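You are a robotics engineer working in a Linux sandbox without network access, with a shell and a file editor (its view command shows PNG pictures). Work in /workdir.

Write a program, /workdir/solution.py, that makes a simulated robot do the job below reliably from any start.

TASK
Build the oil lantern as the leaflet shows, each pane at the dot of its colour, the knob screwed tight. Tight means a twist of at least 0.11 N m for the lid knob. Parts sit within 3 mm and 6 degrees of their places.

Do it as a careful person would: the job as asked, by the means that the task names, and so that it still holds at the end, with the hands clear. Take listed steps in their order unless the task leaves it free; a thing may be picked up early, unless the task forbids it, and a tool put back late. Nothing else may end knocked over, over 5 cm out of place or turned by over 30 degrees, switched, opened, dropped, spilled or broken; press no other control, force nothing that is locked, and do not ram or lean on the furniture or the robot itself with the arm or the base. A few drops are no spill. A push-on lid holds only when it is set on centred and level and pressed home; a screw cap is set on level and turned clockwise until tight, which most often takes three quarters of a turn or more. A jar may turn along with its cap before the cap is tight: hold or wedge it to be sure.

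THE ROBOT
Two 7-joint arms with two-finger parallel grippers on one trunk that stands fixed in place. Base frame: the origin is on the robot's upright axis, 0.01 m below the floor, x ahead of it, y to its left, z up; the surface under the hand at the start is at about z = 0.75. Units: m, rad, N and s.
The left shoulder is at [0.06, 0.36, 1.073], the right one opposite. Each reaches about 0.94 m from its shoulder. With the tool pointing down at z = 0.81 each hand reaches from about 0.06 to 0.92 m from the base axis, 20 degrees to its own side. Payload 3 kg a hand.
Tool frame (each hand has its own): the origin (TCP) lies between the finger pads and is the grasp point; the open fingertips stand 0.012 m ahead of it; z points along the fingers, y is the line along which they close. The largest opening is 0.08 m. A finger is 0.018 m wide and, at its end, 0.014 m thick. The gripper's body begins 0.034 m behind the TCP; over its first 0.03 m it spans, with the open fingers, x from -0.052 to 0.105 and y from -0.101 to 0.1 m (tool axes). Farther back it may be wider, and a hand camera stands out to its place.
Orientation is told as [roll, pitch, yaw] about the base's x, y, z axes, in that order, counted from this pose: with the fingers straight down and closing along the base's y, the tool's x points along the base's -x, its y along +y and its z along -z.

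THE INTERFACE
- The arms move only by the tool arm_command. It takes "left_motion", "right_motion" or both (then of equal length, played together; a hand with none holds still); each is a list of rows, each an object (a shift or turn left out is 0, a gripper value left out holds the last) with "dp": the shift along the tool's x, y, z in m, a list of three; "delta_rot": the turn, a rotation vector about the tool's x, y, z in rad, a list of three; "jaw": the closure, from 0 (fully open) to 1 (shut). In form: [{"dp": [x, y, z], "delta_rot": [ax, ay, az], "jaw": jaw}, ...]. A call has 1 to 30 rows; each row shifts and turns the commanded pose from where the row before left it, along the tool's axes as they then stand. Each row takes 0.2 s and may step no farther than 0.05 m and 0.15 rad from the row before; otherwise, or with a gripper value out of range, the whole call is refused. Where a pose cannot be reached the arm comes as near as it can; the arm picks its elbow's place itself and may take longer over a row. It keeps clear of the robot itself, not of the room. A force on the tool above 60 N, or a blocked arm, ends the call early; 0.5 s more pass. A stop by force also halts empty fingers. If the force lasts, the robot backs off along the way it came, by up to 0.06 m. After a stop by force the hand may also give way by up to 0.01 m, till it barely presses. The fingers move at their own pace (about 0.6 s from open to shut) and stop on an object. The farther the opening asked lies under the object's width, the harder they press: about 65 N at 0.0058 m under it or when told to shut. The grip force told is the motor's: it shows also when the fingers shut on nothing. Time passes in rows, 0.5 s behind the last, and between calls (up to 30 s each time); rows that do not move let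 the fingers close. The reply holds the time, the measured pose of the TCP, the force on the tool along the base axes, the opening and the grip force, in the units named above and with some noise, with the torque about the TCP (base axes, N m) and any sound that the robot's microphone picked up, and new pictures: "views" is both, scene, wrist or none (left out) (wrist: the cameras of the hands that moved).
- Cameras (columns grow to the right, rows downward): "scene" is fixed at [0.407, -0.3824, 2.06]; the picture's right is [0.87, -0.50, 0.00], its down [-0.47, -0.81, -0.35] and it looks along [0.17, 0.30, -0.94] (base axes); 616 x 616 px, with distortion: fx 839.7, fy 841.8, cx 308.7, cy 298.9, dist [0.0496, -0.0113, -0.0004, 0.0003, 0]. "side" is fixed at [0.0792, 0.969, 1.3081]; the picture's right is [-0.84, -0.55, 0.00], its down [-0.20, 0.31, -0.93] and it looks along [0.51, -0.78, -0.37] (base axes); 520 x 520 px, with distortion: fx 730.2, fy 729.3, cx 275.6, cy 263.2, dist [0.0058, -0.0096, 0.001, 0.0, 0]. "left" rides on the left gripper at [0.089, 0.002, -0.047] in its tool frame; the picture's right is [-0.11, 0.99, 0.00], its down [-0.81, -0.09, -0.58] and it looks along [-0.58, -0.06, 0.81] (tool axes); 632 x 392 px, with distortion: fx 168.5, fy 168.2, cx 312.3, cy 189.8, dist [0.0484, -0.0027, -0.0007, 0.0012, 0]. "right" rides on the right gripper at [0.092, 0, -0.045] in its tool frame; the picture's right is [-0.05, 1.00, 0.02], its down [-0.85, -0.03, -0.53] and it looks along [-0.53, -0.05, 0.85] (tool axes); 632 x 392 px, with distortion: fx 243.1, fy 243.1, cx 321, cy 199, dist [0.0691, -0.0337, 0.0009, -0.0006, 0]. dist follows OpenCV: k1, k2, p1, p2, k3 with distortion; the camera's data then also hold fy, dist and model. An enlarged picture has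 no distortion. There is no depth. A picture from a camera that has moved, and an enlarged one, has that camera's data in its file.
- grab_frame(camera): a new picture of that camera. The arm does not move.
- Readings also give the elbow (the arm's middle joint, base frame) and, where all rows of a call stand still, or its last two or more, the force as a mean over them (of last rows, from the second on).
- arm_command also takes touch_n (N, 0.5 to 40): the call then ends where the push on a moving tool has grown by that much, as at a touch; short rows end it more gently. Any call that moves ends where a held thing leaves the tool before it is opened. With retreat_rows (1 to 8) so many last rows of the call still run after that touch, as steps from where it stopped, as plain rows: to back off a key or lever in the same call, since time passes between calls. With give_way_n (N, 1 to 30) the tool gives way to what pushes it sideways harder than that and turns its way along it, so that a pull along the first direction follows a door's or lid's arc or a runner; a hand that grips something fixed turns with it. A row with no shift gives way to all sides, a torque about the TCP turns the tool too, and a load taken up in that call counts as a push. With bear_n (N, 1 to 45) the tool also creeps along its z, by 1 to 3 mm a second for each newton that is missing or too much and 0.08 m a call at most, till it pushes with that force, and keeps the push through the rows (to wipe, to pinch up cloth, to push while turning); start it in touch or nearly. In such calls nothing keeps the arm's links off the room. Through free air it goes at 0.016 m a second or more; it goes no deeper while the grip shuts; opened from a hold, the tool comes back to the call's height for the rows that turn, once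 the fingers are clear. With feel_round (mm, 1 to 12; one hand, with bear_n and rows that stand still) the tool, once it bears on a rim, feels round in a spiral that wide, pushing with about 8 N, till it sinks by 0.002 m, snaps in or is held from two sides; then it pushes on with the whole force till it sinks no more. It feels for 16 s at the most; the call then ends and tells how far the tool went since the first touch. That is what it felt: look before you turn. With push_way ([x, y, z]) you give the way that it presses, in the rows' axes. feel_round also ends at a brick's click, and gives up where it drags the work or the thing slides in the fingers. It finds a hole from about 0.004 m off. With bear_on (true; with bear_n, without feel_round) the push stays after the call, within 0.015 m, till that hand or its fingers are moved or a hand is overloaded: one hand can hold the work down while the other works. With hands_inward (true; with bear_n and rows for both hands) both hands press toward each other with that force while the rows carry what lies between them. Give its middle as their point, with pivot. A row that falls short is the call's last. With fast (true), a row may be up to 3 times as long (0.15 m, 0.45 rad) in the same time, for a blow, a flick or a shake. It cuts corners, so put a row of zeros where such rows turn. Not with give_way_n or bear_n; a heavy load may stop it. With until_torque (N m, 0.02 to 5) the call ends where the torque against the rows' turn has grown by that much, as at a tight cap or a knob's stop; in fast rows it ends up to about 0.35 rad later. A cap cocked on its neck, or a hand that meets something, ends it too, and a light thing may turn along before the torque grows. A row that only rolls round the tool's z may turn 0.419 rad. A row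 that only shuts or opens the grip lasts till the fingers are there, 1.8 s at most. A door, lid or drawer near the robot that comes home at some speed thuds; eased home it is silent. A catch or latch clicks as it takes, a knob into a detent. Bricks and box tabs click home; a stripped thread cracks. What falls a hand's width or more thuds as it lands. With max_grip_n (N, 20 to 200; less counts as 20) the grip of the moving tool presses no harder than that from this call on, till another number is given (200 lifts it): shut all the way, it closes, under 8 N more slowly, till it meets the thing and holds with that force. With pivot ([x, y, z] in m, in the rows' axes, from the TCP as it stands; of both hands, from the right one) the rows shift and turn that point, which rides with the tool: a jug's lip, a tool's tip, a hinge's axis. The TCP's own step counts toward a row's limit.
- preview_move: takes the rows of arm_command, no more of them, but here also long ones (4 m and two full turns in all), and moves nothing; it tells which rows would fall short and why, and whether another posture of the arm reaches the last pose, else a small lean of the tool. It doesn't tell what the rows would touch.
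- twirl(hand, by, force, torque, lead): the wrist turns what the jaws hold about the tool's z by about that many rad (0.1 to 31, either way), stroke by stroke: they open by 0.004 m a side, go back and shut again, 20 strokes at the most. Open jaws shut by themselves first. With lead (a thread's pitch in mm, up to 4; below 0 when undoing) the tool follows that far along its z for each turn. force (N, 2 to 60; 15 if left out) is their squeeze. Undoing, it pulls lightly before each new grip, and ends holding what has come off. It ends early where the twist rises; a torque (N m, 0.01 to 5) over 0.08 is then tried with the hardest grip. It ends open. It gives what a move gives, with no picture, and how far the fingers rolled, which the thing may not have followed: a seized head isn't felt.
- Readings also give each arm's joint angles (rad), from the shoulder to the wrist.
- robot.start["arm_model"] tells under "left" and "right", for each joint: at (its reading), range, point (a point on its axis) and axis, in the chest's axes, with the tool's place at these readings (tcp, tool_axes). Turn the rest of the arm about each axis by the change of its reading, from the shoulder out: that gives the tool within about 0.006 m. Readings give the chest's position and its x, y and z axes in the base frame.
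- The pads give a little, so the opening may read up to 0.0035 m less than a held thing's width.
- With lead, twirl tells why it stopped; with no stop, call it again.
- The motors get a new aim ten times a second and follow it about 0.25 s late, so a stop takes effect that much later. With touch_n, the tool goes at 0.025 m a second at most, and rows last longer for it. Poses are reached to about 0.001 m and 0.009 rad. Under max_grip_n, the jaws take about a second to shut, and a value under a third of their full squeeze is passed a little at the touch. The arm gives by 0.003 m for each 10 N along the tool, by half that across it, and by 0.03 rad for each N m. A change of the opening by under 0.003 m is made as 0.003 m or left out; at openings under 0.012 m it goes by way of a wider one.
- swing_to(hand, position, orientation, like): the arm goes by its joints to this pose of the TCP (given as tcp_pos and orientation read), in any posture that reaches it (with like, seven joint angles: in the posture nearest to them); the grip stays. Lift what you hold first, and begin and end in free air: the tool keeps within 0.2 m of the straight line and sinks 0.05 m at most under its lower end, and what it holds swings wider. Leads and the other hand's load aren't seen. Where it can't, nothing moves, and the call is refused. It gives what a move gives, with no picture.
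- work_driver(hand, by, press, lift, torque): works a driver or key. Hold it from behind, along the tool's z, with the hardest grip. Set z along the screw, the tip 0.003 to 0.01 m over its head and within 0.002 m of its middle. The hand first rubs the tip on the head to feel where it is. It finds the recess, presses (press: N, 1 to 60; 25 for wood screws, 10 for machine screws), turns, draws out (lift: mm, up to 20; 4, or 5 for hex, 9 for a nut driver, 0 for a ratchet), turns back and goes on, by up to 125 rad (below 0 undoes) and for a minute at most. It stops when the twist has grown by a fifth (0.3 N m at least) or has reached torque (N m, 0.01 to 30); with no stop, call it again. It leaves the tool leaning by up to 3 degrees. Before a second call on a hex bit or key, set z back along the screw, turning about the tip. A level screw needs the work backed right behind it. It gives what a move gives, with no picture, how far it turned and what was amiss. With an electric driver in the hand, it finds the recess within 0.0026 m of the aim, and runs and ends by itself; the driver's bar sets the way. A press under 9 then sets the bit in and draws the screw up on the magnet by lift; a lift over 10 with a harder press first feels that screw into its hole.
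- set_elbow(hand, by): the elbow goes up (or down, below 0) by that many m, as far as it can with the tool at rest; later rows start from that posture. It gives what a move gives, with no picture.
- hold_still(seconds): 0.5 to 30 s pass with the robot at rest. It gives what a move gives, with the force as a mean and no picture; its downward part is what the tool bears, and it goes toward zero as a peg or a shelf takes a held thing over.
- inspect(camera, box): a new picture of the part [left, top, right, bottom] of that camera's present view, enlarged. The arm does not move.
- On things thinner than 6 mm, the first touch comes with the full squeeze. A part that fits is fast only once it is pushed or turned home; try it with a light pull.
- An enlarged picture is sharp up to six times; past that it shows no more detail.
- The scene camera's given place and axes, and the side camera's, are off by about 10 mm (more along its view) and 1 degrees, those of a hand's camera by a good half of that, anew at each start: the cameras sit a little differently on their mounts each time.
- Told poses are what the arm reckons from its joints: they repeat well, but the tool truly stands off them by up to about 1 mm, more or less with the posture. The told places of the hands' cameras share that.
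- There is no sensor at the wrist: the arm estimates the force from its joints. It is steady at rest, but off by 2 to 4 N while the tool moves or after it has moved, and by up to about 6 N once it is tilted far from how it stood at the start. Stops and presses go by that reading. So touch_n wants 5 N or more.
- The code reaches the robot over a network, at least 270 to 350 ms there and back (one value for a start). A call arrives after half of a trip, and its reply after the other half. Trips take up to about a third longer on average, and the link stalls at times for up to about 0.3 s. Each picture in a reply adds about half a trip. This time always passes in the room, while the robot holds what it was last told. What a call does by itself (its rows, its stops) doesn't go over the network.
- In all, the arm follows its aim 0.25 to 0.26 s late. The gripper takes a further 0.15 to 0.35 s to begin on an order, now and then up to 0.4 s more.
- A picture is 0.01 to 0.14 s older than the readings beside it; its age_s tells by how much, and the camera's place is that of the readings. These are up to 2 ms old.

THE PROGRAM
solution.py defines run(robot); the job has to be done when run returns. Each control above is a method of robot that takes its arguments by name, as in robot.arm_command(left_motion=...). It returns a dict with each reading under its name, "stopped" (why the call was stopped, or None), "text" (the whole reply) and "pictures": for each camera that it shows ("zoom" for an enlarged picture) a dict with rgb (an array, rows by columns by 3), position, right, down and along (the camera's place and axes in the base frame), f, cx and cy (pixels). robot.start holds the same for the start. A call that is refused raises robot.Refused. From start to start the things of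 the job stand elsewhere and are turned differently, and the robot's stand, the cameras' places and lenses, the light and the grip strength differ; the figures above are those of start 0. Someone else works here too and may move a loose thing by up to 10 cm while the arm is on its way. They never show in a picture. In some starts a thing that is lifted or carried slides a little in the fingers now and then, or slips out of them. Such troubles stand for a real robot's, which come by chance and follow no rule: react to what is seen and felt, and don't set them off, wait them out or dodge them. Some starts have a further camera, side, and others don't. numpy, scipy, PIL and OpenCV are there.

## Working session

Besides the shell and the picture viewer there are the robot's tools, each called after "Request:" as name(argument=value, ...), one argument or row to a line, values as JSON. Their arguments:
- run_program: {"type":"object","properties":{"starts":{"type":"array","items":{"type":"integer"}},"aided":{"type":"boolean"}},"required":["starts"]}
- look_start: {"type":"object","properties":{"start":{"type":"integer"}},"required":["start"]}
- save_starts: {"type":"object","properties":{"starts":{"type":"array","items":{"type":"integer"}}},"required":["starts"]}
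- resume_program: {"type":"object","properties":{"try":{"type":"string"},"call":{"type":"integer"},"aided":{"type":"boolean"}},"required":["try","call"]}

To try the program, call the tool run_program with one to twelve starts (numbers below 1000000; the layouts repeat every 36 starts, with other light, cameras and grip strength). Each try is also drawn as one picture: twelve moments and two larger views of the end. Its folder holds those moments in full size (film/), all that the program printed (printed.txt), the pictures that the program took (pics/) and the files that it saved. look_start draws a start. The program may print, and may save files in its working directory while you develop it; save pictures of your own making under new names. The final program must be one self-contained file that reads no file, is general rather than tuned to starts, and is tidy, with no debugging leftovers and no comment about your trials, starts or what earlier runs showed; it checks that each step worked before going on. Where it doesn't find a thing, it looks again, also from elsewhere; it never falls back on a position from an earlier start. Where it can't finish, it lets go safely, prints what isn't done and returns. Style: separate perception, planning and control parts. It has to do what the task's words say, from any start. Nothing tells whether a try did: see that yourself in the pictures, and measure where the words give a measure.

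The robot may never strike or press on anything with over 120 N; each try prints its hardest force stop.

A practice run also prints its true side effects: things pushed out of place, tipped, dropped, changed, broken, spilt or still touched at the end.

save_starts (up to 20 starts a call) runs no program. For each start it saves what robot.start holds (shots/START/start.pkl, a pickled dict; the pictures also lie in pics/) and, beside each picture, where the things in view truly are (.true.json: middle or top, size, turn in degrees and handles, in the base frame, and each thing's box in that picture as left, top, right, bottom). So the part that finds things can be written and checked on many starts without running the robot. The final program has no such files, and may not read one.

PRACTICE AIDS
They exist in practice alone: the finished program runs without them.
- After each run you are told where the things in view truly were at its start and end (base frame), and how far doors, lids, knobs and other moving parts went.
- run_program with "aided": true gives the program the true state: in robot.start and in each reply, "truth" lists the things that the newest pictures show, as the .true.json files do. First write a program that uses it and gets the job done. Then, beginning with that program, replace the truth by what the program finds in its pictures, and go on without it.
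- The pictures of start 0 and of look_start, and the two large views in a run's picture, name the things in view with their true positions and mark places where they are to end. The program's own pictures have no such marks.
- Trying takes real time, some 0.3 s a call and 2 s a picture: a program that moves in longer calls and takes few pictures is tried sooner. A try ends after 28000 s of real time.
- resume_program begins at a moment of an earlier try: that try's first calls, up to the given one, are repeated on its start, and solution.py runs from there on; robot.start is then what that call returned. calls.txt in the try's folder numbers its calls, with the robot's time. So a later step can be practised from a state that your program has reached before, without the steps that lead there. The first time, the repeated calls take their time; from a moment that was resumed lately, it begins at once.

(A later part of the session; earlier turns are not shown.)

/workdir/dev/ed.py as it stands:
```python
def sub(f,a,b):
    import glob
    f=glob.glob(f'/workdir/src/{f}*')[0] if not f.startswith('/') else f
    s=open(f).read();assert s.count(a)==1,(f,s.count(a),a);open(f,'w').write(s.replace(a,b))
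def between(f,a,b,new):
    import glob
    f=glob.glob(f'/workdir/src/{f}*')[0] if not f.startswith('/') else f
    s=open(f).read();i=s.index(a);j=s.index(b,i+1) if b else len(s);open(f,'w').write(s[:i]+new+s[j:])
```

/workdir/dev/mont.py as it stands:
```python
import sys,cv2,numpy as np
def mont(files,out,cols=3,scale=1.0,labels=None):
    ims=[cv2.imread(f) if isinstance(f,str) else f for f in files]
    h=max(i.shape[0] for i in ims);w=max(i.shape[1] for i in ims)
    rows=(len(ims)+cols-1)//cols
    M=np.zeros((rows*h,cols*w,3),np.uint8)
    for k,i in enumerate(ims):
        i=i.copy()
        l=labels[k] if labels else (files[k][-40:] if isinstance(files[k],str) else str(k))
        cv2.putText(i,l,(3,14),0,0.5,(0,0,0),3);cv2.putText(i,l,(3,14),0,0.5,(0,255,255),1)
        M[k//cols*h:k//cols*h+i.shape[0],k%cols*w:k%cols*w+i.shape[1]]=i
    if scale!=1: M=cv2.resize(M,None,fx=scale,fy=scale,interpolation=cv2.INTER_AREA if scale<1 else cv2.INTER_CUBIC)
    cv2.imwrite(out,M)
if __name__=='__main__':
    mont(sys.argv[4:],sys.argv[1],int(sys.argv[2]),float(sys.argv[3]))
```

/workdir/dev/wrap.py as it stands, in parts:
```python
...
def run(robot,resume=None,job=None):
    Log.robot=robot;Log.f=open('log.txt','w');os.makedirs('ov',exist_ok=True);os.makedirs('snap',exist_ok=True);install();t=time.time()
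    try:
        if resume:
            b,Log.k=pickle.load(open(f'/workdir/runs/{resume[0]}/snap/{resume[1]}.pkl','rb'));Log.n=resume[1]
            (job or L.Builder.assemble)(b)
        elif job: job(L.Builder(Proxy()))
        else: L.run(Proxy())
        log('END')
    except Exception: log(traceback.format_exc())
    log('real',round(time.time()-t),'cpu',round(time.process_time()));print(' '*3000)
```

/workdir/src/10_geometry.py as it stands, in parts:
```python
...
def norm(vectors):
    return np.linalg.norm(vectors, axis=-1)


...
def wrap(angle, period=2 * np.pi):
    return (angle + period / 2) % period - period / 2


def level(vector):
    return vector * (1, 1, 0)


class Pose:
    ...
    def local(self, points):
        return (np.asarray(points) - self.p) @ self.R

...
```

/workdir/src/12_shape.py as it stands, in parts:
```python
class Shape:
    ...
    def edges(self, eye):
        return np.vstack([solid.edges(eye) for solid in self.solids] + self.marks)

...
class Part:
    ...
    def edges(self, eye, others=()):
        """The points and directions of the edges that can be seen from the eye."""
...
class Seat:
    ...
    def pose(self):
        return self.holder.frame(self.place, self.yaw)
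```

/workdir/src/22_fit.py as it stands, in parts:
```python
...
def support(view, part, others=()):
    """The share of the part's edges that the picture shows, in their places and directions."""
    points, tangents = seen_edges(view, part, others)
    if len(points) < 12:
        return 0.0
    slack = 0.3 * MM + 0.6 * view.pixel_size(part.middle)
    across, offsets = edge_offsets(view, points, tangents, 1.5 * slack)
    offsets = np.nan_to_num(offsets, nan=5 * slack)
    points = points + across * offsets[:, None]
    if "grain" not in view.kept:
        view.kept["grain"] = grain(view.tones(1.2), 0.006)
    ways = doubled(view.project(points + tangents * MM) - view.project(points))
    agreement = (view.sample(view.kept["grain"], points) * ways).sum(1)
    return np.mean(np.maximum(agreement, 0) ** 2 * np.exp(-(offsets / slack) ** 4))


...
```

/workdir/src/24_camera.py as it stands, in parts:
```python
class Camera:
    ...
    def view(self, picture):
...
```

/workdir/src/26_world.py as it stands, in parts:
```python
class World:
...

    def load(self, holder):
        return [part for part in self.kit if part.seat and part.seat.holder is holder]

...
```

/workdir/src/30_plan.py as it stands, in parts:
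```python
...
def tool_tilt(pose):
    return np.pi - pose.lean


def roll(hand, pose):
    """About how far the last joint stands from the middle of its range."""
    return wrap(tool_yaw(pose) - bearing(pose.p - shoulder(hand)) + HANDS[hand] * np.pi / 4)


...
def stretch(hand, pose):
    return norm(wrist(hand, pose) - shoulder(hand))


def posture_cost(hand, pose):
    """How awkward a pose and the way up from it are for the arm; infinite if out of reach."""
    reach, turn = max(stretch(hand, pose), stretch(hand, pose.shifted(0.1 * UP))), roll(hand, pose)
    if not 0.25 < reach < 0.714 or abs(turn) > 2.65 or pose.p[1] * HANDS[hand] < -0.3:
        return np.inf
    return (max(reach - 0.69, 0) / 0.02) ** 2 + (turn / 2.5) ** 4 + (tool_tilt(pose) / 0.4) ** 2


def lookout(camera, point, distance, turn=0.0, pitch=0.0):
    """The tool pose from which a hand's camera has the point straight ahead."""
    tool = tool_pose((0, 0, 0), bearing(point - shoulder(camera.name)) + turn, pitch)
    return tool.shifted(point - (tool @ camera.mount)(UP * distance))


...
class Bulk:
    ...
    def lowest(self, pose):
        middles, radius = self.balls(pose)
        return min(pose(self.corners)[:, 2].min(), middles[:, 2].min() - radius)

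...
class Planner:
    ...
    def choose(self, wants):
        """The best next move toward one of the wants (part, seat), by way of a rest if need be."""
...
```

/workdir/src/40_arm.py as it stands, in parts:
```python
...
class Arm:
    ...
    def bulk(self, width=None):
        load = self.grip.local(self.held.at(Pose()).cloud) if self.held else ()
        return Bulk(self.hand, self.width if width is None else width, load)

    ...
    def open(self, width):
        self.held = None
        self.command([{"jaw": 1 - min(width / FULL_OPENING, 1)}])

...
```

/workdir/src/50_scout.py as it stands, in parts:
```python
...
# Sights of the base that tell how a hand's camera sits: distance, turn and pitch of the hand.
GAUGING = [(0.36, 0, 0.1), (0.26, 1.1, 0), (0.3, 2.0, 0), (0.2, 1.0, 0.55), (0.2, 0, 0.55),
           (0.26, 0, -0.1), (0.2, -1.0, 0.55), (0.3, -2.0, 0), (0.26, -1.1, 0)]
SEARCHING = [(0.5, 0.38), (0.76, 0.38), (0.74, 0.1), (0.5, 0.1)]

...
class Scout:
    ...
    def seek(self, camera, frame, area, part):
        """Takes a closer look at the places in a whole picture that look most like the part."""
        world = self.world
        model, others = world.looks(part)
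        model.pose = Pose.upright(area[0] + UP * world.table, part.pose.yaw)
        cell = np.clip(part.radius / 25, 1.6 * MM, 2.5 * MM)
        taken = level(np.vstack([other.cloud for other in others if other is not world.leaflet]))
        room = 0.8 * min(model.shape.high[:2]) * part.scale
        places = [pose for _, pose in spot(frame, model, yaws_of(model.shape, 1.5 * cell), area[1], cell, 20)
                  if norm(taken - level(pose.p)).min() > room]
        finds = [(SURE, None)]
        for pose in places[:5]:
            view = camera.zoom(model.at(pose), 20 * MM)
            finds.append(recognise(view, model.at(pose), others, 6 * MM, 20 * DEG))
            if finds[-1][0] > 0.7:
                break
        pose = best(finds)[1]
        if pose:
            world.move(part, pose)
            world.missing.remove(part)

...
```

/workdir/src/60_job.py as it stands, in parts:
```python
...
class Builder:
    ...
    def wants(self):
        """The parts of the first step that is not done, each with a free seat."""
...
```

```bash
cd /workdir; cat $(ls -d runs/* | tail -1)/log.txt
```

```text
  4     8   #1 gauge scene base 0.95 d[-1.9  1.9 12.6] r[-0.2  0.2 -1.7]  0.2s
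  6    18   #2 gauge left base 0.94 d[-1.  -6.3  4.8] r[-0.1  0.3 -1.7]  0.1s
  8    23   #3 gauge left base 0.92 d[ 0.4 -3.  -1.2] r[-0.1  0.2  0. ]  0.1s
 10    27   #4 gauge left base 0.92 d[ 0.4 -0.1  0.3] r[ 0.  -0.1 -0. ]  0.1s
 12    34   #5 gauge left base 0.96 d[0.3 0.9 0. ] r[-0.1 -0.3 -0. ]  0.1s
 14    38   #6 gauge left base 0.94 d[-0.1  0.2  0.4] r[ 0.1 -0.1  0. ]  0.1s
 18    51   #7 gauge right base 0.94 d[-8.  -1.3  4.7] r[-0.6  0.3  0.1]  0.2s
 20    56   #8 gauge right base 0.93 d[ 0.9 -0.4 -0.4] r[-0.1 -0.1 -0. ]  0.2s
 22    60   #9 gauge right base 0.94 d[ 0.1  0.8 -0.1] r[ 0.1 -0.1 -0.1]  0.1s
 24    66   #10 gauge right base 0.94 d[-0.5  0.3  0.5] r[-0.2  0.1 -0. ]  0.1s
 26    70   #11 gauge right base 0.94 d[ 0.4 -0.  -0.2] r[ 0.   0.1 -0. ]  0.1s
 26    70 BASE [ 0.645 -0.078  0.74 ] 0.9992 [1.001] ['purple', 'red', 'orange', 'yellow', 'green', 'blue'] [(array([-0.192, -0.516,  2.336]), array([-0.156,  0.756, -0.805])), (array([-4.668,  1.817,  8.407]), array([-0.467,  0.285,  0.262]))]
 29    76   #12 see base 0.95 d[ 0.  -0.1 -0. ] r[-0. -0.  0.]  0.1s
 30    76   #13 see crown 0.90 d[ 0.4 -1.9  0.2] r[-0.  -0.  -1.4] true[ 0.9 -0.4  1.1] 0.1s
 31    76   #14 see post rack 0.63 d[-1.3 -1.  -0.1] r[-0.  -0.  -0.4]  0.2s
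 32    76   #15 see post rack 0.38 d[-0.3  0.1 -0.1] r[-0.  -0.  -0.6]  0.2s
 33    76   #16 see post rack 0.28 d[ 0.4 -0.8 -0. ] r[-0.  -0.   1.4]  0.1s
 34    76   #17 see post rack 0.07 d[ 0.7  2.2 -0. ] r[-0.   0.  -2.2]  0.1s
 35    76   #18 see post rack 0.36 d[-0.4  0.2 -0. ] r[-0.  -0.   1.7]  0.1s
 36    76   #19 see pane rack 0.67 d[0.6 0.3 0.1] r[-0.  -0.  -2.6]  0.2s
 37    76   #20 see pane rack 0.27 d[ 4.1 -0.2  0.1] r[-0.   0.  -0.6]  0.1s
 38    76   #21 see pane rack 0.56 d[-1.3 -2.2  0.1] r[-0.   0.   1.4]  0.1s
 39    76   #22 see pane rack 0.77 d[-3.   0.1 -0. ] r[ 0.   0.  -5.8]  0.1s
 40    76   #23 see lid 0.40 d[-2.2  1.   0. ] r[ 0. -0.  0.]  0.1s
 41    76   #24 see lid 0.35 d[-1.4  0.3 -0. ] r[0.  0.  6.3]  0.1s
 42    76   #25 see lid 0.86 d[-0.6 -1.3 -0.1] r[ -0.    0.  -16.2]  0.1s
 43    76   #26 see cup 0.74 d[ 0.9 -0.4 -0. ] r[-0. -0.  0.] true[-0.5 -1.2  1.1] 0.1s
 44    76   #27 see bowl 0.75 d[-1.6 -1.5 -0. ] r[-0. -0.  0.]  0.1s
 45    76   #28 see dish 0.71 d[ 0.4 -0.  -0. ] r[-0.  0.  0.] true[-0.2 -0.6  1.4] 0.1s
 46    76   #29 see candle 0.95 d[-0.9 -0.1 -0. ] r[-0. -0.  0.] true[ 1.1 -0.9 -0.2] 0.1s
 47    76   #30 see knob 0.00 d[0. 0. 0.] r[0. 0. 0.]  0.0s
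 48    76   #31 see knob 0.75 d[-1.7 -3.  -0. ] r[-0. -0.  0.]  0.1s
 51   115   #32 see pane rack 0.00 d[0. 0. 0.] r[0. 0. 0.]  0.0s
 53   118   #33 see pane rack 0.23 d[0.2 0.4 0. ] r[-0.   0.   6.1]  0.1s
 53   118 PANES [('red pane', 'true[267.7 -58.2   0. ]'), ('yellow pane', 'true[ 389.2 -108.1    0. ]'), ('green pane', 'true[377.7 -58.    0. ]'), ('purple pane', 'true[284.3  52.1   0. ]'), ('blue pane', 'true[352.8  42.2   0. ]'), ('orange pane', 'true[394.4  52.3   0. ]')]
 53   118 END
 53   118 real 89 cpu 31
```

```bash
cd /workdir; cat > dev/ov.sh <<'E'
# usage: ov.sh run cols scale n...
d=$(ls -d /workdir/runs/*$1 | tail -1); c=$2; s=$3; shift 3
cd $d/ov; python /workdir/dev/mont.py /workdir/view/a.png $c $s $(for n in "$@"; do echo $n.jpg; done)
E
bash dev/ov.sh start4 4 0.55 14 19 21 22 23 24 30 31
```

```text
(no output)
```

View /workdir/view/a.png

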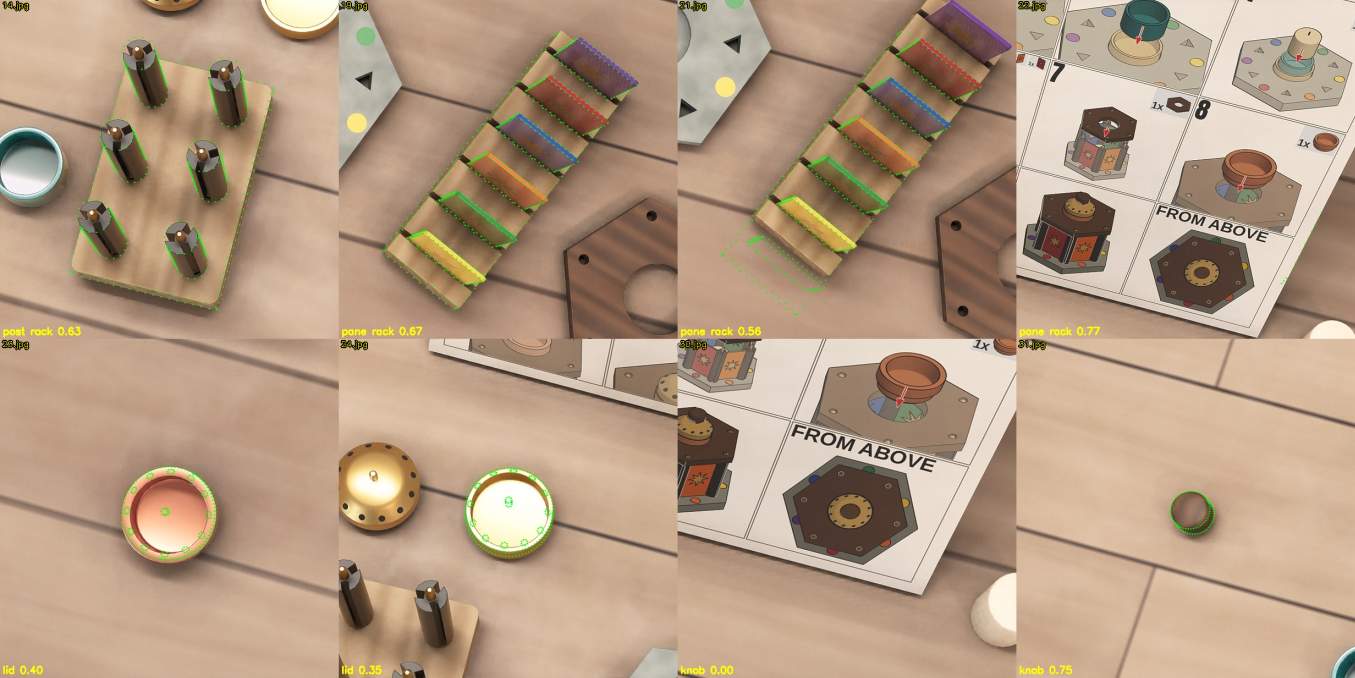

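```bash
cd /workdir; PYTHONPATH=dev python - <<'E'
from ed import *
sub('22','''    return np.mean(np.maximum(agreement, 0) ** 2 * np.exp(-(offsets / slack) ** 4))
''','''    count = max(len(points), 0.2 * len(part.edges(view.pose.p)[0]))
    return np.sum(np.maximum(agreement, 0) ** 2 * np.exp(-(offsets / slack) ** 4)) / count
''')
sub('50','''                  if norm(taken - level(pose.p)).min() > room]
''','''                  if norm(taken - level(pose.p)).min() > room and not world.behind_leaflet(pose.p)]
''')
sub('26','''    def load(self''','''    def behind_leaflet(self, points):
        """Whether these places lie under the leaflet, or behind the wall that it stands at."""
        back, aside, _ = np.moveaxis(self.leaflet.pose.local(points), -1, 0)
        return back > np.where(abs(aside) < LEAFLET.high[1] * MM, 0, LEAFLET.high[0] * MM)

    def load(self''')
between('50','GAUGING = ','SEARCHING','''GAUGING = [(0.36, 0, 0.1), (0.26, 0.9, -0.3), (0.24, 1.4, 0.1), (0.2, 2.0, 0.5), (0.22, 2.9, 0.6),
           (0.2, 0.6, 0.3), (0.28, 0, -0.4), (0.2, -0.6, 0.3), (0.22, -2.9, 0.6), (0.2, -2.0, 0.5),
           (0.24, -1.4, 0.1), (0.26, -0.9, -0.3)]
''')
E
cd dev; python - <<'E'
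from lib import *
import wrap
b,_=pickle.load(open('/workdir/runs/017_start4/snap/53.pkl','rb'))
for P in ((.645,-.08,.75),(.73,.17,.75),(.73,0,.75)):
  for a in b.body.arms.values():
    print(P,a.hand,[f"{stretch(a.hand,p):.2f}/{roll(a.hand,p):.1f}/{(a.bulk(.08).lowest(p)-.74):.2f}" if posture_cost(a.hand,p)<99 else '-' for w in GAUGING for p in [lookout(a.camera,np.array(P),*w)]])
E
```

```text
(0.645, -0.08, 0.75) left ['0.59/0.8/0.26', '0.55/1.8/0.14', '0.64/2.2/0.16', '-', '0.50/-2.6/0.13', '-', '0.43/0.8/0.14', '-', '0.50/-2.1/0.13', '0.60/-1.2/0.11', '0.64/-0.7/0.16', '0.55/-0.2/0.14']
(0.645, -0.08, 0.75) right ['0.55/-0.8/0.28', '0.49/0.2/0.16', '0.58/0.6/0.17', '0.52/1.1/0.12', '0.40/2.1/0.13', '0.65/-0.2/0.13', '0.36/-0.8/0.16', '0.64/-1.3/0.13', '0.40/2.6/0.13', '-', '0.55/-2.2/0.17', '0.47/-1.8/0.16']
(0.73, 0.17, 0.75) left ['0.56/0.8/0.26', '0.52/1.8/0.14', '0.61/2.2/0.16', '-', '0.47/-2.6/0.13', '0.67/1.4/0.12', '0.40/0.8/0.14', '0.67/0.2/0.12', '0.47/-2.1/0.13', '0.57/-1.2/0.11', '0.61/-0.7/0.16', '0.52/-0.2/0.14']
(0.73, 0.17, 0.75) right ['-', '0.69/0.2/0.16', '-', '-', '0.61/2.1/0.13', '-', '0.57/-0.8/0.16', '-', '0.60/2.6/0.13', '-', '-', '0.67/-1.8/0.16']
(0.73, 0, 0.75) left ['0.62/0.8/0.26', '0.58/1.8/0.14', '0.67/2.2/0.16', '-', '0.53/-2.6/0.13', '-', '0.46/0.8/0.14', '-', '0.53/-2.1/0.13', '0.63/-1.2/0.11', '0.67/-0.7/0.16', '0.58/-0.2/0.14']
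(0.73, 0, 0.75) right ['0.66/-0.8/0.28', '0.60/0.2/0.16', '0.69/0.6/0.17', '0.63/1.1/0.12', '0.51/2.1/0.13', '-', '0.48/-0.8/0.16', '-', '0.51/2.6/0.13', '-', '0.66/-2.2/0.17', '0.58/-1.8/0.16']
```

```bash
cd /workdir; PYTHONPATH=dev python - <<'E'
from ed import *
between('50','GAUGING = ','SEARCHING','''GAUGING = [(0.38, 0, 0), (0.27, 0.9, -0.3), (0.24, 1.4, 0.1), (0.24, 2.1, 0.5), (0.24, 2.9, 0.6),
           (0.29, 0, -0.4), (0.24, -2.9, 0.6), (0.24, -2.1, 0.5), (0.24, -1.4, 0.1), (0.27, -0.9, -0.3)]
''')
E

```

```text
(no output)
```

Request:
run_program(
  starts=[4,0,1,2,3,5],
  aided=true,
)

```text
start 4: the program ran to its end; ended at 178 s after 80 calls; force stops 0; side effects: none; picture: runs/018_start4/film.png
truly, at the start (base frame, m): grooved post middle [0.64, 0.15, 0.798], turned -158.0 degrees; grooved post middle [0.63, 0.102, 0.798], turned -31.0 degrees; grooved post middle [0.686, 0.141, 0.798], turned 62.0 degrees; grooved post middle [0.676, 0.093, 0.798], turned 169.0 degrees; grooved post middle [0.732, 0.132, 0.798], turned -171.0 degrees; grooved post middle [0.722, 0.084, 0.798], turned 84.0 degrees; red pane middle [0.623, -0.267, 0.783], turned -127.0 degrees; orange pane middle [0.569, -0.227, 0.783], turned -127.0 degrees; yellow pane middle [0.516, -0.187, 0.783], turned 53.0 degrees; green pane middle [0.542, -0.207, 0.783], turned -127.0 degrees; blue pane middle [0.596, -0.247, 0.783], turned -127.0 degrees; purple pane middle [0.65, -0.287, 0.783], turned 53.0 degrees; drip dish middle [0.801, 0.047, 0.746], turned -101.0 degrees; candle cup middle [0.685, 0.204, 0.75], turned 24.0 degrees; votive candle middle [0.8, -0.356, 0.755], turned 47.0 degrees; lantern crown middle [0.497, -0.344, 0.744], turned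 -115.0 degrees
truly, at the end (base frame, m): grooved post middle [0.64, 0.15, 0.798], turned -158.0 degrees; grooved post middle [0.63, 0.102, 0.798], turned -31.0 degrees; grooved post middle [0.686, 0.141, 0.798], turned 62.0 degrees; grooved post middle [0.676, 0.093, 0.798], turned 169.0 degrees; grooved post middle [0.732, 0.132, 0.798], turned -171.0 degrees; grooved post middle [0.722, 0.084, 0.798], turned 84.0 degrees; red pane middle [0.623, -0.267, 0.783], turned -127.0 degrees; orange pane middle [0.569, -0.227, 0.783], turned -127.0 degrees; yellow pane middle [0.516, -0.187, 0.783], turned 53.0 degrees; green pane middle [0.542, -0.207, 0.783], turned -127.0 degrees; blue pane middle [0.596, -0.247, 0.783], turned -127.0 degrees; purple pane middle [0.65, -0.287, 0.783], turned 53.0 degrees; drip dish middle [0.801, 0.047, 0.746], turned -101.0 degrees; candle cup middle [0.685, 0.204, 0.75], turned 24.0 degrees; votive candle middle [0.8, -0.356, 0.755], turned 47.0 degrees; lantern crown middle [0.497, -0.344, 0.744], turned -115.0 degrees

start 0: the program ran to its end; ended at 190 s after 80 calls; force stops 0; side effects: none; picture: runs/018_start0/film.png
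truly, at the start (base frame, m): grooved post middle [0.596, 0.243, 0.809], turned 159.0 degrees; grooved post middle [0.597, 0.194, 0.809], turned -118.0 degrees; grooved post middle [0.643, 0.244, 0.809], turned 6.0 degrees; grooved post middle [0.644, 0.195, 0.809], turned -63.0 degrees; grooved post middle [0.69, 0.245, 0.809], turned -175.0 degrees; grooved post middle [0.691, 0.196, 0.809], turned -135.0 degrees; red pane middle [0.917, -0.084, 0.794], turned -81.0 degrees; orange pane middle [0.751, -0.111, 0.794], turned 99.0 degrees; yellow pane middle [0.784, -0.106, 0.794], turned 99.0 degrees; green pane middle [0.851, -0.095, 0.794], turned 99.0 degrees; blue pane middle [0.884, -0.089, 0.794], turned 99.0 degrees; purple pane middle [0.817, -0.1, 0.794], turned -81.0 degrees; drip dish middle [0.826, -0.271, 0.757], turned -64.0 degrees; candle cup middle [0.767, 0.184, 0.761], turned 99.0 degrees; votive candle middle [0.732, 0.353, 0.766], turned -106.0 degrees; lantern crown middle [0.7, -0.326, 0.755], turned -17.0 degrees
truly, at the end (base frame, m): grooved post middle [0.596, 0.243, 0.809], turned 159.0 degrees; grooved post middle [0.597, 0.194, 0.809], turned -118.0 degrees; grooved post middle [0.643, 0.244, 0.809], turned 6.0 degrees; grooved post middle [0.644, 0.195, 0.809], turned -63.0 degrees; grooved post middle [0.69, 0.245, 0.809], turned -175.0 degrees; grooved post middle [0.691, 0.196, 0.809], turned -135.0 degrees; red pane middle [0.917, -0.084, 0.794], turned -81.0 degrees; orange pane middle [0.751, -0.111, 0.794], turned 99.0 degrees; yellow pane middle [0.784, -0.106, 0.794], turned 99.0 degrees; green pane middle [0.851, -0.095, 0.794], turned 99.0 degrees; blue pane middle [0.884, -0.089, 0.794], turned 99.0 degrees;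 purple pane middle [0.817, -0.1, 0.794], turned -81.0 degrees; drip dish middle [0.826, -0.271, 0.757], turned -64.0 degrees; candle cup middle [0.767, 0.184, 0.761], turned 99.0 degrees; votive candle middle [0.732, 0.353, 0.766], turned -106.0 degrees; lantern crown middle [0.7, -0.326, 0.755], turned -17.0 degrees

start 1: the program ran to its end; ended at 164 s after 71 calls; force stops 0; side effects: none; picture: runs/018_start1/film.png
truly, at the start (base frame, m): grooved post middle [0.466, 0.148, 0.794], turned -102.0 degrees; grooved post middle [0.475, 0.099, 0.794], turned 118.0 degrees; grooved post middle [0.513, 0.157, 0.794], turned 101.0 degrees; grooved post middle [0.522, 0.108, 0.794], turned 109.0 degrees; grooved post middle [0.56, 0.165, 0.794], turned 129.0 degrees; grooved post middle [0.569, 0.117, 0.794], turned -92.0 degrees; red pane middle [0.6, -0.161, 0.778], turned 100.0 degrees; orange pane middle [0.77, -0.13, 0.778], turned 100.0 degrees; yellow pane middle [0.702, -0.142, 0.778], turned -80.0 degrees; green pane middle [0.668, -0.149, 0.778], turned 100.0 degrees; blue pane middle [0.736, -0.136, 0.778], turned -80.0 degrees; purple pane middle [0.634, -0.155, 0.778], turned 100.0 degrees; drip dish middle [0.461, 0.38, 0.74], turned 102.0 degrees; candle cup middle [0.754, -0.294, 0.744], turned -33.0 degrees; votive candle middle [0.522, 0.262, 0.749], turned 81.0 degrees; lantern crown middle [0.462, -0.289, 0.738], turned -105.0 degrees
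truly, at the end (base frame, m): grooved post middle [0.466, 0.148, 0.794], turned -102.0 degrees; grooved post middle [0.475, 0.099, 0.794], turned 118.0 degrees; grooved post middle [0.513, 0.157, 0.794], turned 101.0 degrees; grooved post middle [0.522, 0.108, 0.794], turned 109.0 degrees; grooved post middle [0.56, 0.165, 0.794], turned 129.0 degrees; grooved post middle [0.569, 0.117, 0.794], turned -92.0 degrees; red pane middle [0.6, -0.161, 0.778], turned 100.0 degrees; orange pane middle [0.77, -0.13, 0.778], turned 100.0 degrees; yellow pane middle [0.702, -0.142, 0.778], turned -80.0 degrees; green pane middle [0.668, -0.149, 0.778], turned 100.0 degrees; blue pane middle [0.736, -0.136, 0.778], turned -80.0 degrees; purple pane middle [0.634, -0.155, 0.778], turned 100.0 degrees; drip dish middle [0.461, 0.38, 0.74], turned 102.0 degrees; candle cup middle [0.754, -0.294, 0.744], turned -33.0 degrees; votive candle middle [0.522, 0.262, 0.749], turned 81.0 degrees; lantern crown middle [0.462, -0.289, 0.738], turned -105.0 degrees

start 2: the program ran to its end; ended at 169 s after 71 calls; force stops 0; side effects: none; picture: runs/018_start2/film.png
truly, at the start (base frame, m): grooved post middle [0.72, -0.208, 0.804], turned 21.0 degrees; grooved post middle [0.721, -0.157, 0.804], turned -11.0 degrees; grooved post middle [0.67, -0.207, 0.804], turned -68.0 degrees; grooved post middle [0.672, -0.156, 0.804], turned -172.0 degrees; grooved post middle [0.622, -0.206, 0.804], turned -71.0 degrees; grooved post middle [0.623, -0.155, 0.804], turned -77.0 degrees; red pane middle [0.612, 0.208, 0.788], turned 79.0 degrees; orange pane middle [0.647, 0.201, 0.788], turned 79.0 degrees; yellow pane middle [0.681, 0.194, 0.788], turned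 -101.0 degrees; green pane middle [0.508, 0.228, 0.788], turned 79.0 degrees; blue pane middle [0.578, 0.215, 0.788], turned -101.0 degrees; purple pane middle [0.543, 0.221, 0.788], turned 79.0 degrees; drip dish middle [0.587, 0.398, 0.749], turned -1.0 degrees; candle cup middle [0.574, 0.3, 0.753], turned 1.0 degrees; votive candle middle [0.379, 0.103, 0.759], turned 67.0 degrees; lantern crown middle [0.387, -0.338, 0.747], turned 34.0 degrees
truly, at the end (base frame, m): grooved post middle [0.72, -0.208, 0.804], turned 21.0 degrees; grooved post middle [0.721, -0.157, 0.804], turned -11.0 degrees; grooved post middle [0.67, -0.207, 0.804], turned -68.0 degrees; grooved post middle [0.672, -0.156, 0.804], turned -172.0 degrees; grooved post middle [0.622, -0.206, 0.804], turned -71.0 degrees; grooved post middle [0.623, -0.155, 0.804], turned -77.0 degrees; red pane middle [0.612, 0.208, 0.788], turned 79.0 degrees; orange pane middle [0.647, 0.201, 0.788], turned 79.0 degrees; yellow pane middle [0.681, 0.194, 0.788], turned -101.0 degrees; green pane middle [0.508, 0.228, 0.788], turned 79.0 degrees; blue pane middle [0.578, 0.215, 0.788], turned -101.0 degrees; purple pane middle [0.543, 0.221, 0.788], turned 79.0 degrees; drip dish middle [0.587, 0.398, 0.749], turned -1.0 degrees; candle cup middle [0.574, 0.3, 0.753], turned 1.0 degrees; votive candle middle [0.379, 0.103, 0.759], turned 67.0 degrees; lantern crown middle [0.387, -0.338, 0.747], turned 34.0 degrees

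start 3: the program ran to its end; ended at 182 s after 74 calls; force stops 0; side effects: none; picture: runs/018_start3/film.png
truly, at the start (base frame, m): grooved post middle [0.63, 0.182, 0.796], turned 67.0 degrees; grooved post middle [0.656, 0.14, 0.796], turned 34.0 degrees; grooved post middle [0.67, 0.208, 0.796], turned -83.0 degrees; grooved post middle [0.697, 0.166, 0.796], turned -169.0 degrees; grooved post middle [0.71, 0.234, 0.796], turned -37.0 degrees; grooved post middle [0.737, 0.192, 0.796], turned 145.0 degrees; red pane middle [0.778, -0.22, 0.78], turned 79.0 degrees; orange pane middle [0.643, -0.193, 0.78], turned 79.0 degrees; yellow pane middle [0.677, -0.2, 0.78], turned 79.0 degrees; green pane middle [0.609, -0.186, 0.78], turned 79.0 degrees; blue pane middle [0.744, -0.213, 0.78], turned -101.0 degrees; purple pane middle [0.71, -0.206, 0.78], turned -101.0 degrees; drip dish middle [0.811, 0.166, 0.743], turned -125.0 degrees; candle cup middle [0.805, -0.005, 0.746], turned -34.0 degrees; votive candle middle [0.885, 0.28, 0.752], turned -49.0 degrees; lantern crown middle [0.539, -0.344, 0.74], turned -88.0 degrees
truly, at the end (base frame, m): grooved post middle [0.63, 0.182, 0.796], turned 67.0 degrees; grooved post middle [0.656, 0.14, 0.796], turned 34.0 degrees; grooved post middle [0.67, 0.208, 0.796], turned -83.0 degrees; grooved post middle [0.697, 0.166, 0.796], turned -169.0 degrees; grooved post middle [0.71, 0.234, 0.796], turned -37.0 degrees; grooved post middle [0.737, 0.192, 0.796], turned 145.0 degrees; red pane middle [0.778, -0.22, 0.78], turned 79.0 degrees; orange pane middle [0.643, -0.193, 0.78], turned 79.0 degrees; yellow pane middle [0.677, -0.2, 0.78], turned 79.0 degrees; green pane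 middle [0.609, -0.186, 0.78], turned 79.0 degrees; blue pane middle [0.744, -0.213, 0.78], turned -101.0 degrees; purple pane middle [0.71, -0.206, 0.78], turned -101.0 degrees; drip dish middle [0.811, 0.166, 0.743], turned -125.0 degrees; candle cup middle [0.805, -0.005, 0.746], turned -34.0 degrees; votive candle middle [0.885, 0.28, 0.752], turned -49.0 degrees; lantern crown middle [0.539, -0.344, 0.74], turned -88.0 degrees

start 5: the program ran to its end; ended at 189 s after 77 calls; force stops 0; side effects: none; picture: runs/018_start5/film.png
truly, at the start (base frame, m): grooved post middle [0.619, -0.127, 0.793], turned 141.0 degrees; grooved post middle [0.615, -0.178, 0.793], turned -93.0 degrees; grooved post middle [0.668, -0.131, 0.793], turned 31.0 degrees; grooved post middle [0.664, -0.181, 0.793], turned -108.0 degrees; grooved post middle [0.717, -0.134, 0.793], turned 27.0 degrees; grooved post middle [0.713, -0.185, 0.793], turned -62.0 degrees; red pane middle [0.54, 0.189, 0.777], turned 103.0 degrees; orange pane middle [0.642, 0.213, 0.777], turned 103.0 degrees; yellow pane middle [0.608, 0.205, 0.777], turned -77.0 degrees; green pane middle [0.711, 0.23, 0.777], turned 103.0 degrees; blue pane middle [0.574, 0.197, 0.777], turned -77.0 degrees; purple pane middle [0.677, 0.221, 0.777], turned 103.0 degrees; drip dish middle [0.801, -0.293, 0.739], turned 56.0 degrees; candle cup middle [0.762, 0.258, 0.743], turned 166.0 degrees; votive candle middle [0.707, 0.375, 0.748], turned 167.0 degrees; lantern crown middle [0.558, -0.302, 0.736], turned 128.0 degrees
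truly, at the end (base frame, m): grooved post middle [0.619, -0.127, 0.793], turned 141.0 degrees; grooved post middle [0.615, -0.178, 0.793], turned -93.0 degrees; grooved post middle [0.668, -0.131, 0.793], turned 31.0 degrees; grooved post middle [0.664, -0.181, 0.793], turned -108.0 degrees; grooved post middle [0.717, -0.134, 0.793], turned 27.0 degrees; grooved post middle [0.713, -0.185, 0.793], turned -62.0 degrees; red pane middle [0.54, 0.189, 0.777], turned 103.0 degrees; orange pane middle [0.642, 0.213, 0.777], turned 103.0 degrees; yellow pane middle [0.608, 0.205, 0.777], turned -77.0 degrees; green pane middle [0.711, 0.23, 0.777], turned 103.0 degrees; blue pane middle [0.574, 0.197, 0.777], turned -77.0 degrees; purple pane middle [0.677, 0.221, 0.777], turned 103.0 degrees; drip dish middle [0.801, -0.293, 0.739], turned 56.0 degrees; candle cup middle [0.762, 0.258, 0.743], turned 166.0 degrees; votive candle middle [0.707, 0.375, 0.748], turned 167.0 degrees; lantern crown middle [0.558, -0.302, 0.736], turned 128.0 degrees
```

```bash
cd /workdir; cat > dev/sv.py <<'E'
import sys,glob,re
for d in sorted(glob.glob(f'/workdir/runs/{sys.argv[1]}*')):
    T=open(d+'/log.txt').read().split('---')[0].split('\n');o=[];last=None
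    for l in T:
        m=re.search(r'#(\d+) (see|gauge) ([a-z ]+) (\d\.\d\d)(.*)',l)
        if m:
            if m[3]!=last: o.append(f'| #{m[1]} {m[3].replace(" base","")}');last=m[3]
            t=re.search(r'true\[(.*)\]',m[5]);e=max(abs(float(x)) for x in t[1].split()) if t else 0
            o.append(m[4][2:]+('' if e<3 else f'({e:.0f})'))
        elif 'BASE' in l: o.append(l[l.index(']')+1:l.index("['")])
        elif 'PANES' in l: o.append('PANES '+' '.join(f'{max(abs(float(x)) for x in t.split()):.0f}' for t in re.findall(r'true\[(.*?)\]',l)))
        elif 'END' not in l: o.append(l)
    print(d[14:],*o)
E
python dev/sv.py 018; grep -h BASE runs/018_start4/log.txt
```

```text
018_start0 | #1 scene 94 | #2 left 95 90 96 98 91 98 98 97 88 | #11 right 96 94 95 98 98 91 98 93  1.0019 [1.008]  | #19 base 94 | #20 crown 79 | #21 post rack 62 39 29 25 42 | #26 pane rack 67 57 56 50 46 | #31 lid 30 85 | #33 cup 87 | #34 bowl 78 | #35 dish 81 | #36 candle 88 | #37 knob 49 67 44 51 24 | #42 pane rack 69 69 71 PANES 1 1 1 1 1 1  80   188 real 162 cpu 33 
018_start1 | #1 scene 92 | #2 left 93 86 96 98 90 98 97 95 93 | #11 right 87 85 92 98 98 98 95 93  1.0283 [1.03]  | #19 base 92 | #20 crown 78 | #21 post rack 59 20 40 36 27 | #26 pane rack 76 | #27 lid 41 28 84 | #30 cup 90 | #31 bowl 78 | #32 dish 81 | #33 candle 95 | #34 knob 77 | #35 pane rack 61 60 66 PANES 2 2 2 2 2 3  71   163 real 149 cpu 36 
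018_start2 | #1 scene 96 | #2 left 91 90 94 97 97 97 94 93 | #10 right 90 88 95 97 97 90 97 96 90  1.0534 [1.051]  | #19 base 95 | #20 crown 87 | #21 post rack 60 37 27 25 33 | #26 pane rack 78 | #27 lid 42 87 | #29 cup 85 | #30 bowl 75 | #31 dish 82 | #32 candle 94 | #33 knob 49 74 | #35 pane rack 69 64 67 PANES 0 1 1 1 0 0  71   168 real 156 cpu 37 
018_start3 | #1 scene 96 | #2 left 94 90 95 98 91 98 98 96 91 | #11 right 92 91 97 98 98 94 98 97 91  1.0274 [1.03]  | #20 base 96 | #21 crown 95 | #22 post rack 63 32 29 30 35 | #27 pane rack 80 | #28 lid 89 | #29 cup 89 | #30 bowl 81 | #31 dish 74 | #32 candle 97 | #33 knob 53 78 | #35 pane rack 65 63 73 PANES 0 1 1 0 0 0  74   180 real 157 cpu 38 
018_start4 | #1 scene 95 | #2 left 93 87 91 98 90 98 98 97 93 | #11 right 92 90 93 98 98 89 98 94 87  1.0039 [1.001]  | #20 base 95 | #21 crown 90 | #22 post rack 62 37 27 25 35 | #27 pane rack 67 53 57 08 10 | #32 lid 38 34 87 | #35 cup 75 | #36 bowl 73 | #37 dish 71 | #38 candle 96 | #39 knob 74 | #40 pane rack 66 70 72 PANES 1 1 1 1 1 1  80   176 real 161 cpu 36 
018_start5 | #1 scene 95 | #2 left 95 87 92 97 90 97 97 96 89 | #11 right 92 91 96 98 98 92 98 96 90  1.0456 [1.051]  | #20 base 94 | #21 crown 82 | #22 post rack 61 30 35 25 38 | #27 pane rack 75 | #28 lid 80 | #29 cup 79 | #30 bowl 81 | #31 dish 86 | #32 candle 87 | #33 knob 67 45 21 30 42 | #38 pane rack 74 59 65 PANES 1 1 1 1 2 2  77   188 real 164 cpu 39 
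 48   124 BASE [ 0.645 -0.078  0.739] 1.0039 [1.001] ['purple', 'red', 'orange', 'yellow', 'green', 'blue'] [(array([ 0.263, -1.952,  1.812]), array([-0.362,  0.718, -0.903])), (array([-5.33 ,  1.525,  7.588]), array([-0.427,  0.397,  0.217]))]
```

```bash
cd /workdir; cat > dev/res.sh <<'E'
# res.sh [run call]
if [ -n "$1" ]; then A=",resume=('$1',$2)"; fi
cat > /workdir/solution.py <<F
import sys; sys.path.insert(0,'/workdir/dev')
import wrap
def run(robot): wrap.run(robot$A)
F
E
bash dev/res.sh 018_start4 80; tail -3 runs/018_start4/calls.txt | cut -c1-200
```

```text
78 176.5 s arm_command
79 176.7 s inspect
80 177.3 s inspect
```

Request:
resume_program(
  try="018_start4",
  call=80,
  aided=true,
)

```text
start 4: the program ran to its end; ended at 178 s after 0 calls; force stops 0; side effects: none; picture: runs/019_start4/film.png
truly, at the start (base frame, m): grooved post middle [0.64, 0.15, 0.798], turned -158.0 degrees; grooved post middle [0.63, 0.102, 0.798], turned -31.0 degrees; grooved post middle [0.686, 0.141, 0.798], turned 62.0 degrees; grooved post middle [0.676, 0.093, 0.798], turned 169.0 degrees; grooved post middle [0.732, 0.132, 0.798], turned -171.0 degrees; grooved post middle [0.722, 0.084, 0.798], turned 84.0 degrees; red pane middle [0.623, -0.267, 0.783], turned -127.0 degrees; orange pane middle [0.569, -0.227, 0.783], turned -127.0 degrees; yellow pane middle [0.516, -0.187, 0.783], turned 53.0 degrees; green pane middle [0.542, -0.207, 0.783], turned -127.0 degrees; blue pane middle [0.596, -0.247, 0.783], turned -127.0 degrees; purple pane middle [0.65, -0.287, 0.783], turned 53.0 degrees; drip dish middle [0.801, 0.047, 0.746], turned -101.0 degrees; candle cup middle [0.685, 0.204, 0.75], turned 24.0 degrees; votive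 candle middle [0.8, -0.356, 0.755], turned 47.0 degrees; lantern crown middle [0.497, -0.344, 0.744], turned -115.0 degrees
truly, at the end (base frame, m): grooved post middle [0.64, 0.15, 0.798], turned -158.0 degrees; grooved post middle [0.63, 0.102, 0.798], turned -31.0 degrees; grooved post middle [0.686, 0.141, 0.798], turned 62.0 degrees; grooved post middle [0.676, 0.093, 0.798], turned 169.0 degrees; grooved post middle [0.732, 0.132, 0.798], turned -171.0 degrees; grooved post middle [0.722, 0.084, 0.798], turned 84.0 degrees; red pane middle [0.623, -0.267, 0.783], turned -127.0 degrees; orange pane middle [0.569, -0.227, 0.783], turned -127.0 degrees; yellow pane middle [0.516, -0.187, 0.783], turned 53.0 degrees; green pane middle [0.542, -0.207, 0.783], turned -127.0 degrees; blue pane middle [0.596, -0.247, 0.783], turned -127.0 degrees; purple pane middle [0.65, -0.287, 0.783], turned 53.0 degrees; drip dish middle [0.801, 0.047, 0.746], turned -101.0 degrees; candle cup middle [0.685, 0.204, 0.75], turned 24.0 degrees; votive candle middle [0.8, -0.356, 0.755], turned 47.0 degrees; lantern crown middle [0.497, -0.344, 0.744], turned -115.0 degrees
```

```bash
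cd /workdir; wc $(ls -d runs/* | tail -1)/log.txt; head -110 $(ls -d runs/* | tail -1)/log.txt | cut -c1-220 | tr -s ' '
```

```text
  31  117 1301 runs/019_start4/log.txt
 80 0 ---
 80 0 Traceback (most recent call last):
 File "/workdir/dev/wrap.py", line 65, in run
 (job or L.Builder.assemble)(b)
 ~~~~~~~~~~~~~~~~~~~~~~~~~~~^^^
 File "/workdir/src/60_job.py", line 53, in assemble
 self.persist(self.advance)
 ~~~~~~~~~~~~^^^^^^^^^^^^^^
 File "/workdir/src/60_job.py", line 59, in persist
 return action()
 File "/workdir/dev/wrap.py", line 28, in g
 try: r=f(*a,**k)
 ~^^^^^^^^
 File "/workdir/src/60_job.py", line 73, in advance
 plan = self.approach(self.planner.choose(self.wants()))
 ~~~~~~~~~~~~~~~~~~~^^^^^^^^^^^^^^
 File "/workdir/dev/wrap.py", line 28, in g
 try: r=f(*a,**k)
 ~^^^^^^^^
 File "/workdir/src/30_plan.py", line 224, in choose
 plan = min(plan, self.direct(part, seat, plan.cost), key=lambda plan: plan.cost)
 ~~~~~~~~~~~^^^^^^^^^^^^^^^^^^^^^^^
 File "/workdir/src/30_plan.py", line 188, in direct
 for (cost, pinch, grip), hand in itertools.product(grips(part), HANDS):
 ~~~~~^^^^^^
 File "/workdir/src/30_plan.py", line 76, in grips
 for pinch in PINCHES[part.shape]:
 ~~~~~~~^^^^^^^^^^^^
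KeyError: <lib.Shape object at 0x7f330bc1dfd0>

 80 0 real 0 cpu 0
```

```bash
cd /workdir; PYTHONPATH=dev python - <<'E'
from ed import *
sub('/workdir/dev/wrap.py','def run(robot','''def named(name):
    return getattr(L,(name if 'rack' in name else name.split()[-1]).upper().replace(' ','_'))
def load(path):
    b,k=pickle.load(open(path,'rb'))
    for p in b.world.kit+[b.world.leaflet]: p.shape=named(p.name)
    return b,k
def run(robot''')
sub('/workdir/dev/wrap.py',"pickle.load(open(f'/workdir/runs/{resume[0]}/snap/{resume[1]}.pkl','rb'))","load(f'/workdir/runs/{resume[0]}/snap/{resume[1]}.pkl')")
E
cat > dev/plansim.py <<'E'
from lib import *
import wrap
for d in sorted(glob.glob(f'/workdir/runs/{sys.argv[1]}*')):
    f=min(glob.glob(d+'/snap/*'),key=lambda f:int(f.split('/')[-1][:-4]));b,_=wrap.load(f);o=[];t=time.time()
    try:
      while b.wants() and len(o)<30:
        p=b.planner.choose(b.wants());tl=tool_tilt(p.part.pose@p.grip)/DEG
        o.append(f"{p.part.name[:4]}:{p.hand[0].upper()}{p.cost:.0f}"+(f'/{tl:.0f}' if tl>3 else '')+('e' if p.pinch.cost else '')+('>rest' if p.seat.holder.root is not b.world.base else ''))
        p.part.pose=p.seat.pose;p.part.seat=p.seat if p.seat.holder.shape else None
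    except Trouble as e: o.append(str(e))
    print(d[14:],*o,round(time.time()-t))
E
cd dev; python plansim.py 018
```

```text
018_start0 dish:R2 cup:L2/8 cand:L1 post:L1/7 post:L1 post:L1/8 post:L1 post:R1/8 post:L1/7 oran:R3 yell:R3/7 purp:R4/7 blue:R16/23e>rest blue:R4/7 no hand can bring the green pane to its place 5
018_start1 dish:L2 cup:R1 cand:L1 post:L1/7 post:L1/7 post:R1/7 post:R1 post:R1/8 post:L1/8 red :R3 purp:R3 gree:R3 yell:R3 blue:R3 oran:R10/7e>rest oran:R2 crow:R2 bowl:L2 lid:R2/8 knob:L1 10
018_start2 dish:L2 cup:L2/8 cand:R1 post:L1/8 post:R1 post:R1/7 post:R1/7 post:R1/8 post:R1/8 gree:R3 purp:R3 yell:L3 oran:L3 red :L3 blue:L2 crow:R1 bowl:R2 lid:L2 no hand can bring the knob to its place 17
018_start3 dish:L3 cup:R3/15 cand:L2/15 post:L1/7 post:L1/7 post:L1/8 post:L1/7 post:L1/8 post:L1/7 gree:R3 oran:R3 yell:R3 purp:R3 blue:R3 red :R3 crow:R1 bowl:R2/8 lid:R1 knob:L1 7
018_start4 dish:L4/7 cup:L2/8 cand:R2/7 post:R1/7 post:R1 post:L1/8 post:L1 post:L1/8 post:L1/7 purp:R2 red :R3 blue:R3 oran:R3 gree:R3 yell:R2 crow:R1 bowl:L2 lid:L2/7 knob:L1 8
018_start5 dish:R2 cup:L3/8 cand:L1 post:R1/8 post:L1 post:R1/8 post:R1/8 post:R1/8 post:L1/7 red :L3 gree:L3 blue:L3 yell:L3 purp:L3 oran:L2 crow:R1 bowl:R2 lid:L2/7 no hand can bring the knob to its place 14
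```

Request:
resume_program(
  try="018_start4",
  call=80,
  aided=true,
)

```text
start 4: the program ran to its end; ended at 647 s after 333 calls; force stops 0; side effects: ol candle on the floor; picture: runs/020_start4/film.png
truly, at the start (base frame, m): grooved post middle [0.64, 0.15, 0.798], turned -158.0 degrees; grooved post middle [0.63, 0.102, 0.798], turned -31.0 degrees; grooved post middle [0.686, 0.141, 0.798], turned 62.0 degrees; grooved post middle [0.676, 0.093, 0.798], turned 169.0 degrees; grooved post middle [0.732, 0.132, 0.798], turned -171.0 degrees; grooved post middle [0.722, 0.084, 0.798], turned 84.0 degrees; red pane middle [0.623, -0.267, 0.783], turned -127.0 degrees; orange pane middle [0.569, -0.227, 0.783], turned -127.0 degrees; yellow pane middle [0.516, -0.187, 0.783], turned 53.0 degrees; green pane middle [0.542, -0.207, 0.783], turned -127.0 degrees; blue pane middle [0.596, -0.247, 0.783], turned -127.0 degrees; purple pane middle [0.65, -0.287, 0.783], turned 53.0 degrees; drip dish middle [0.801, 0.047, 0.746], turned -101.0 degrees; candle cup middle [0.685, 0.204, 0.75], turned 24.0 degrees; votive candle middle [0.8, -0.356, 0.755], turned 47.0 degrees; lantern crown middle [0.497, -0.344, 0.744], turned -115.0 degrees
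truly, at the end (base frame, m): grooved post middle [0.64, 0.15, 0.798], turned -158.0 degrees; grooved post middle [0.63, 0.102, 0.798], turned -31.0 degrees; grooved post middle [0.686, 0.141, 0.798], turned 62.0 degrees; grooved post middle [0.676, 0.093, 0.798], turned 169.0 degrees; grooved post middle [0.732, 0.132, 0.798], turned -171.0 degrees; grooved post middle [0.722, 0.084, 0.798], turned 84.0 degrees; red pane middle [0.623, -0.267, 0.783], turned -127.0 degrees; orange pane middle [0.569, -0.227, 0.783], turned -127.0 degrees; yellow pane middle [0.516, -0.187, 0.783], turned 53.0 degrees; green pane middle [0.542, -0.207, 0.783], turned -127.0 degrees; blue pane middle [0.596, -0.247, 0.783], turned -127.0 degrees; purple pane middle [0.65, -0.287, 0.783], turned 53.0 degrees; drip dish middle [0.644, -0.078, 0.757], turned 98.0 degrees; candle cup middle [0.643, -0.078, 0.765], turned -2.0 degrees; votive candle middle [0.205, -0.76, 0.017], turned -19.0 degrees; lantern crown middle [0.497, -0.344, 0.744], turned -115.0 degrees
```

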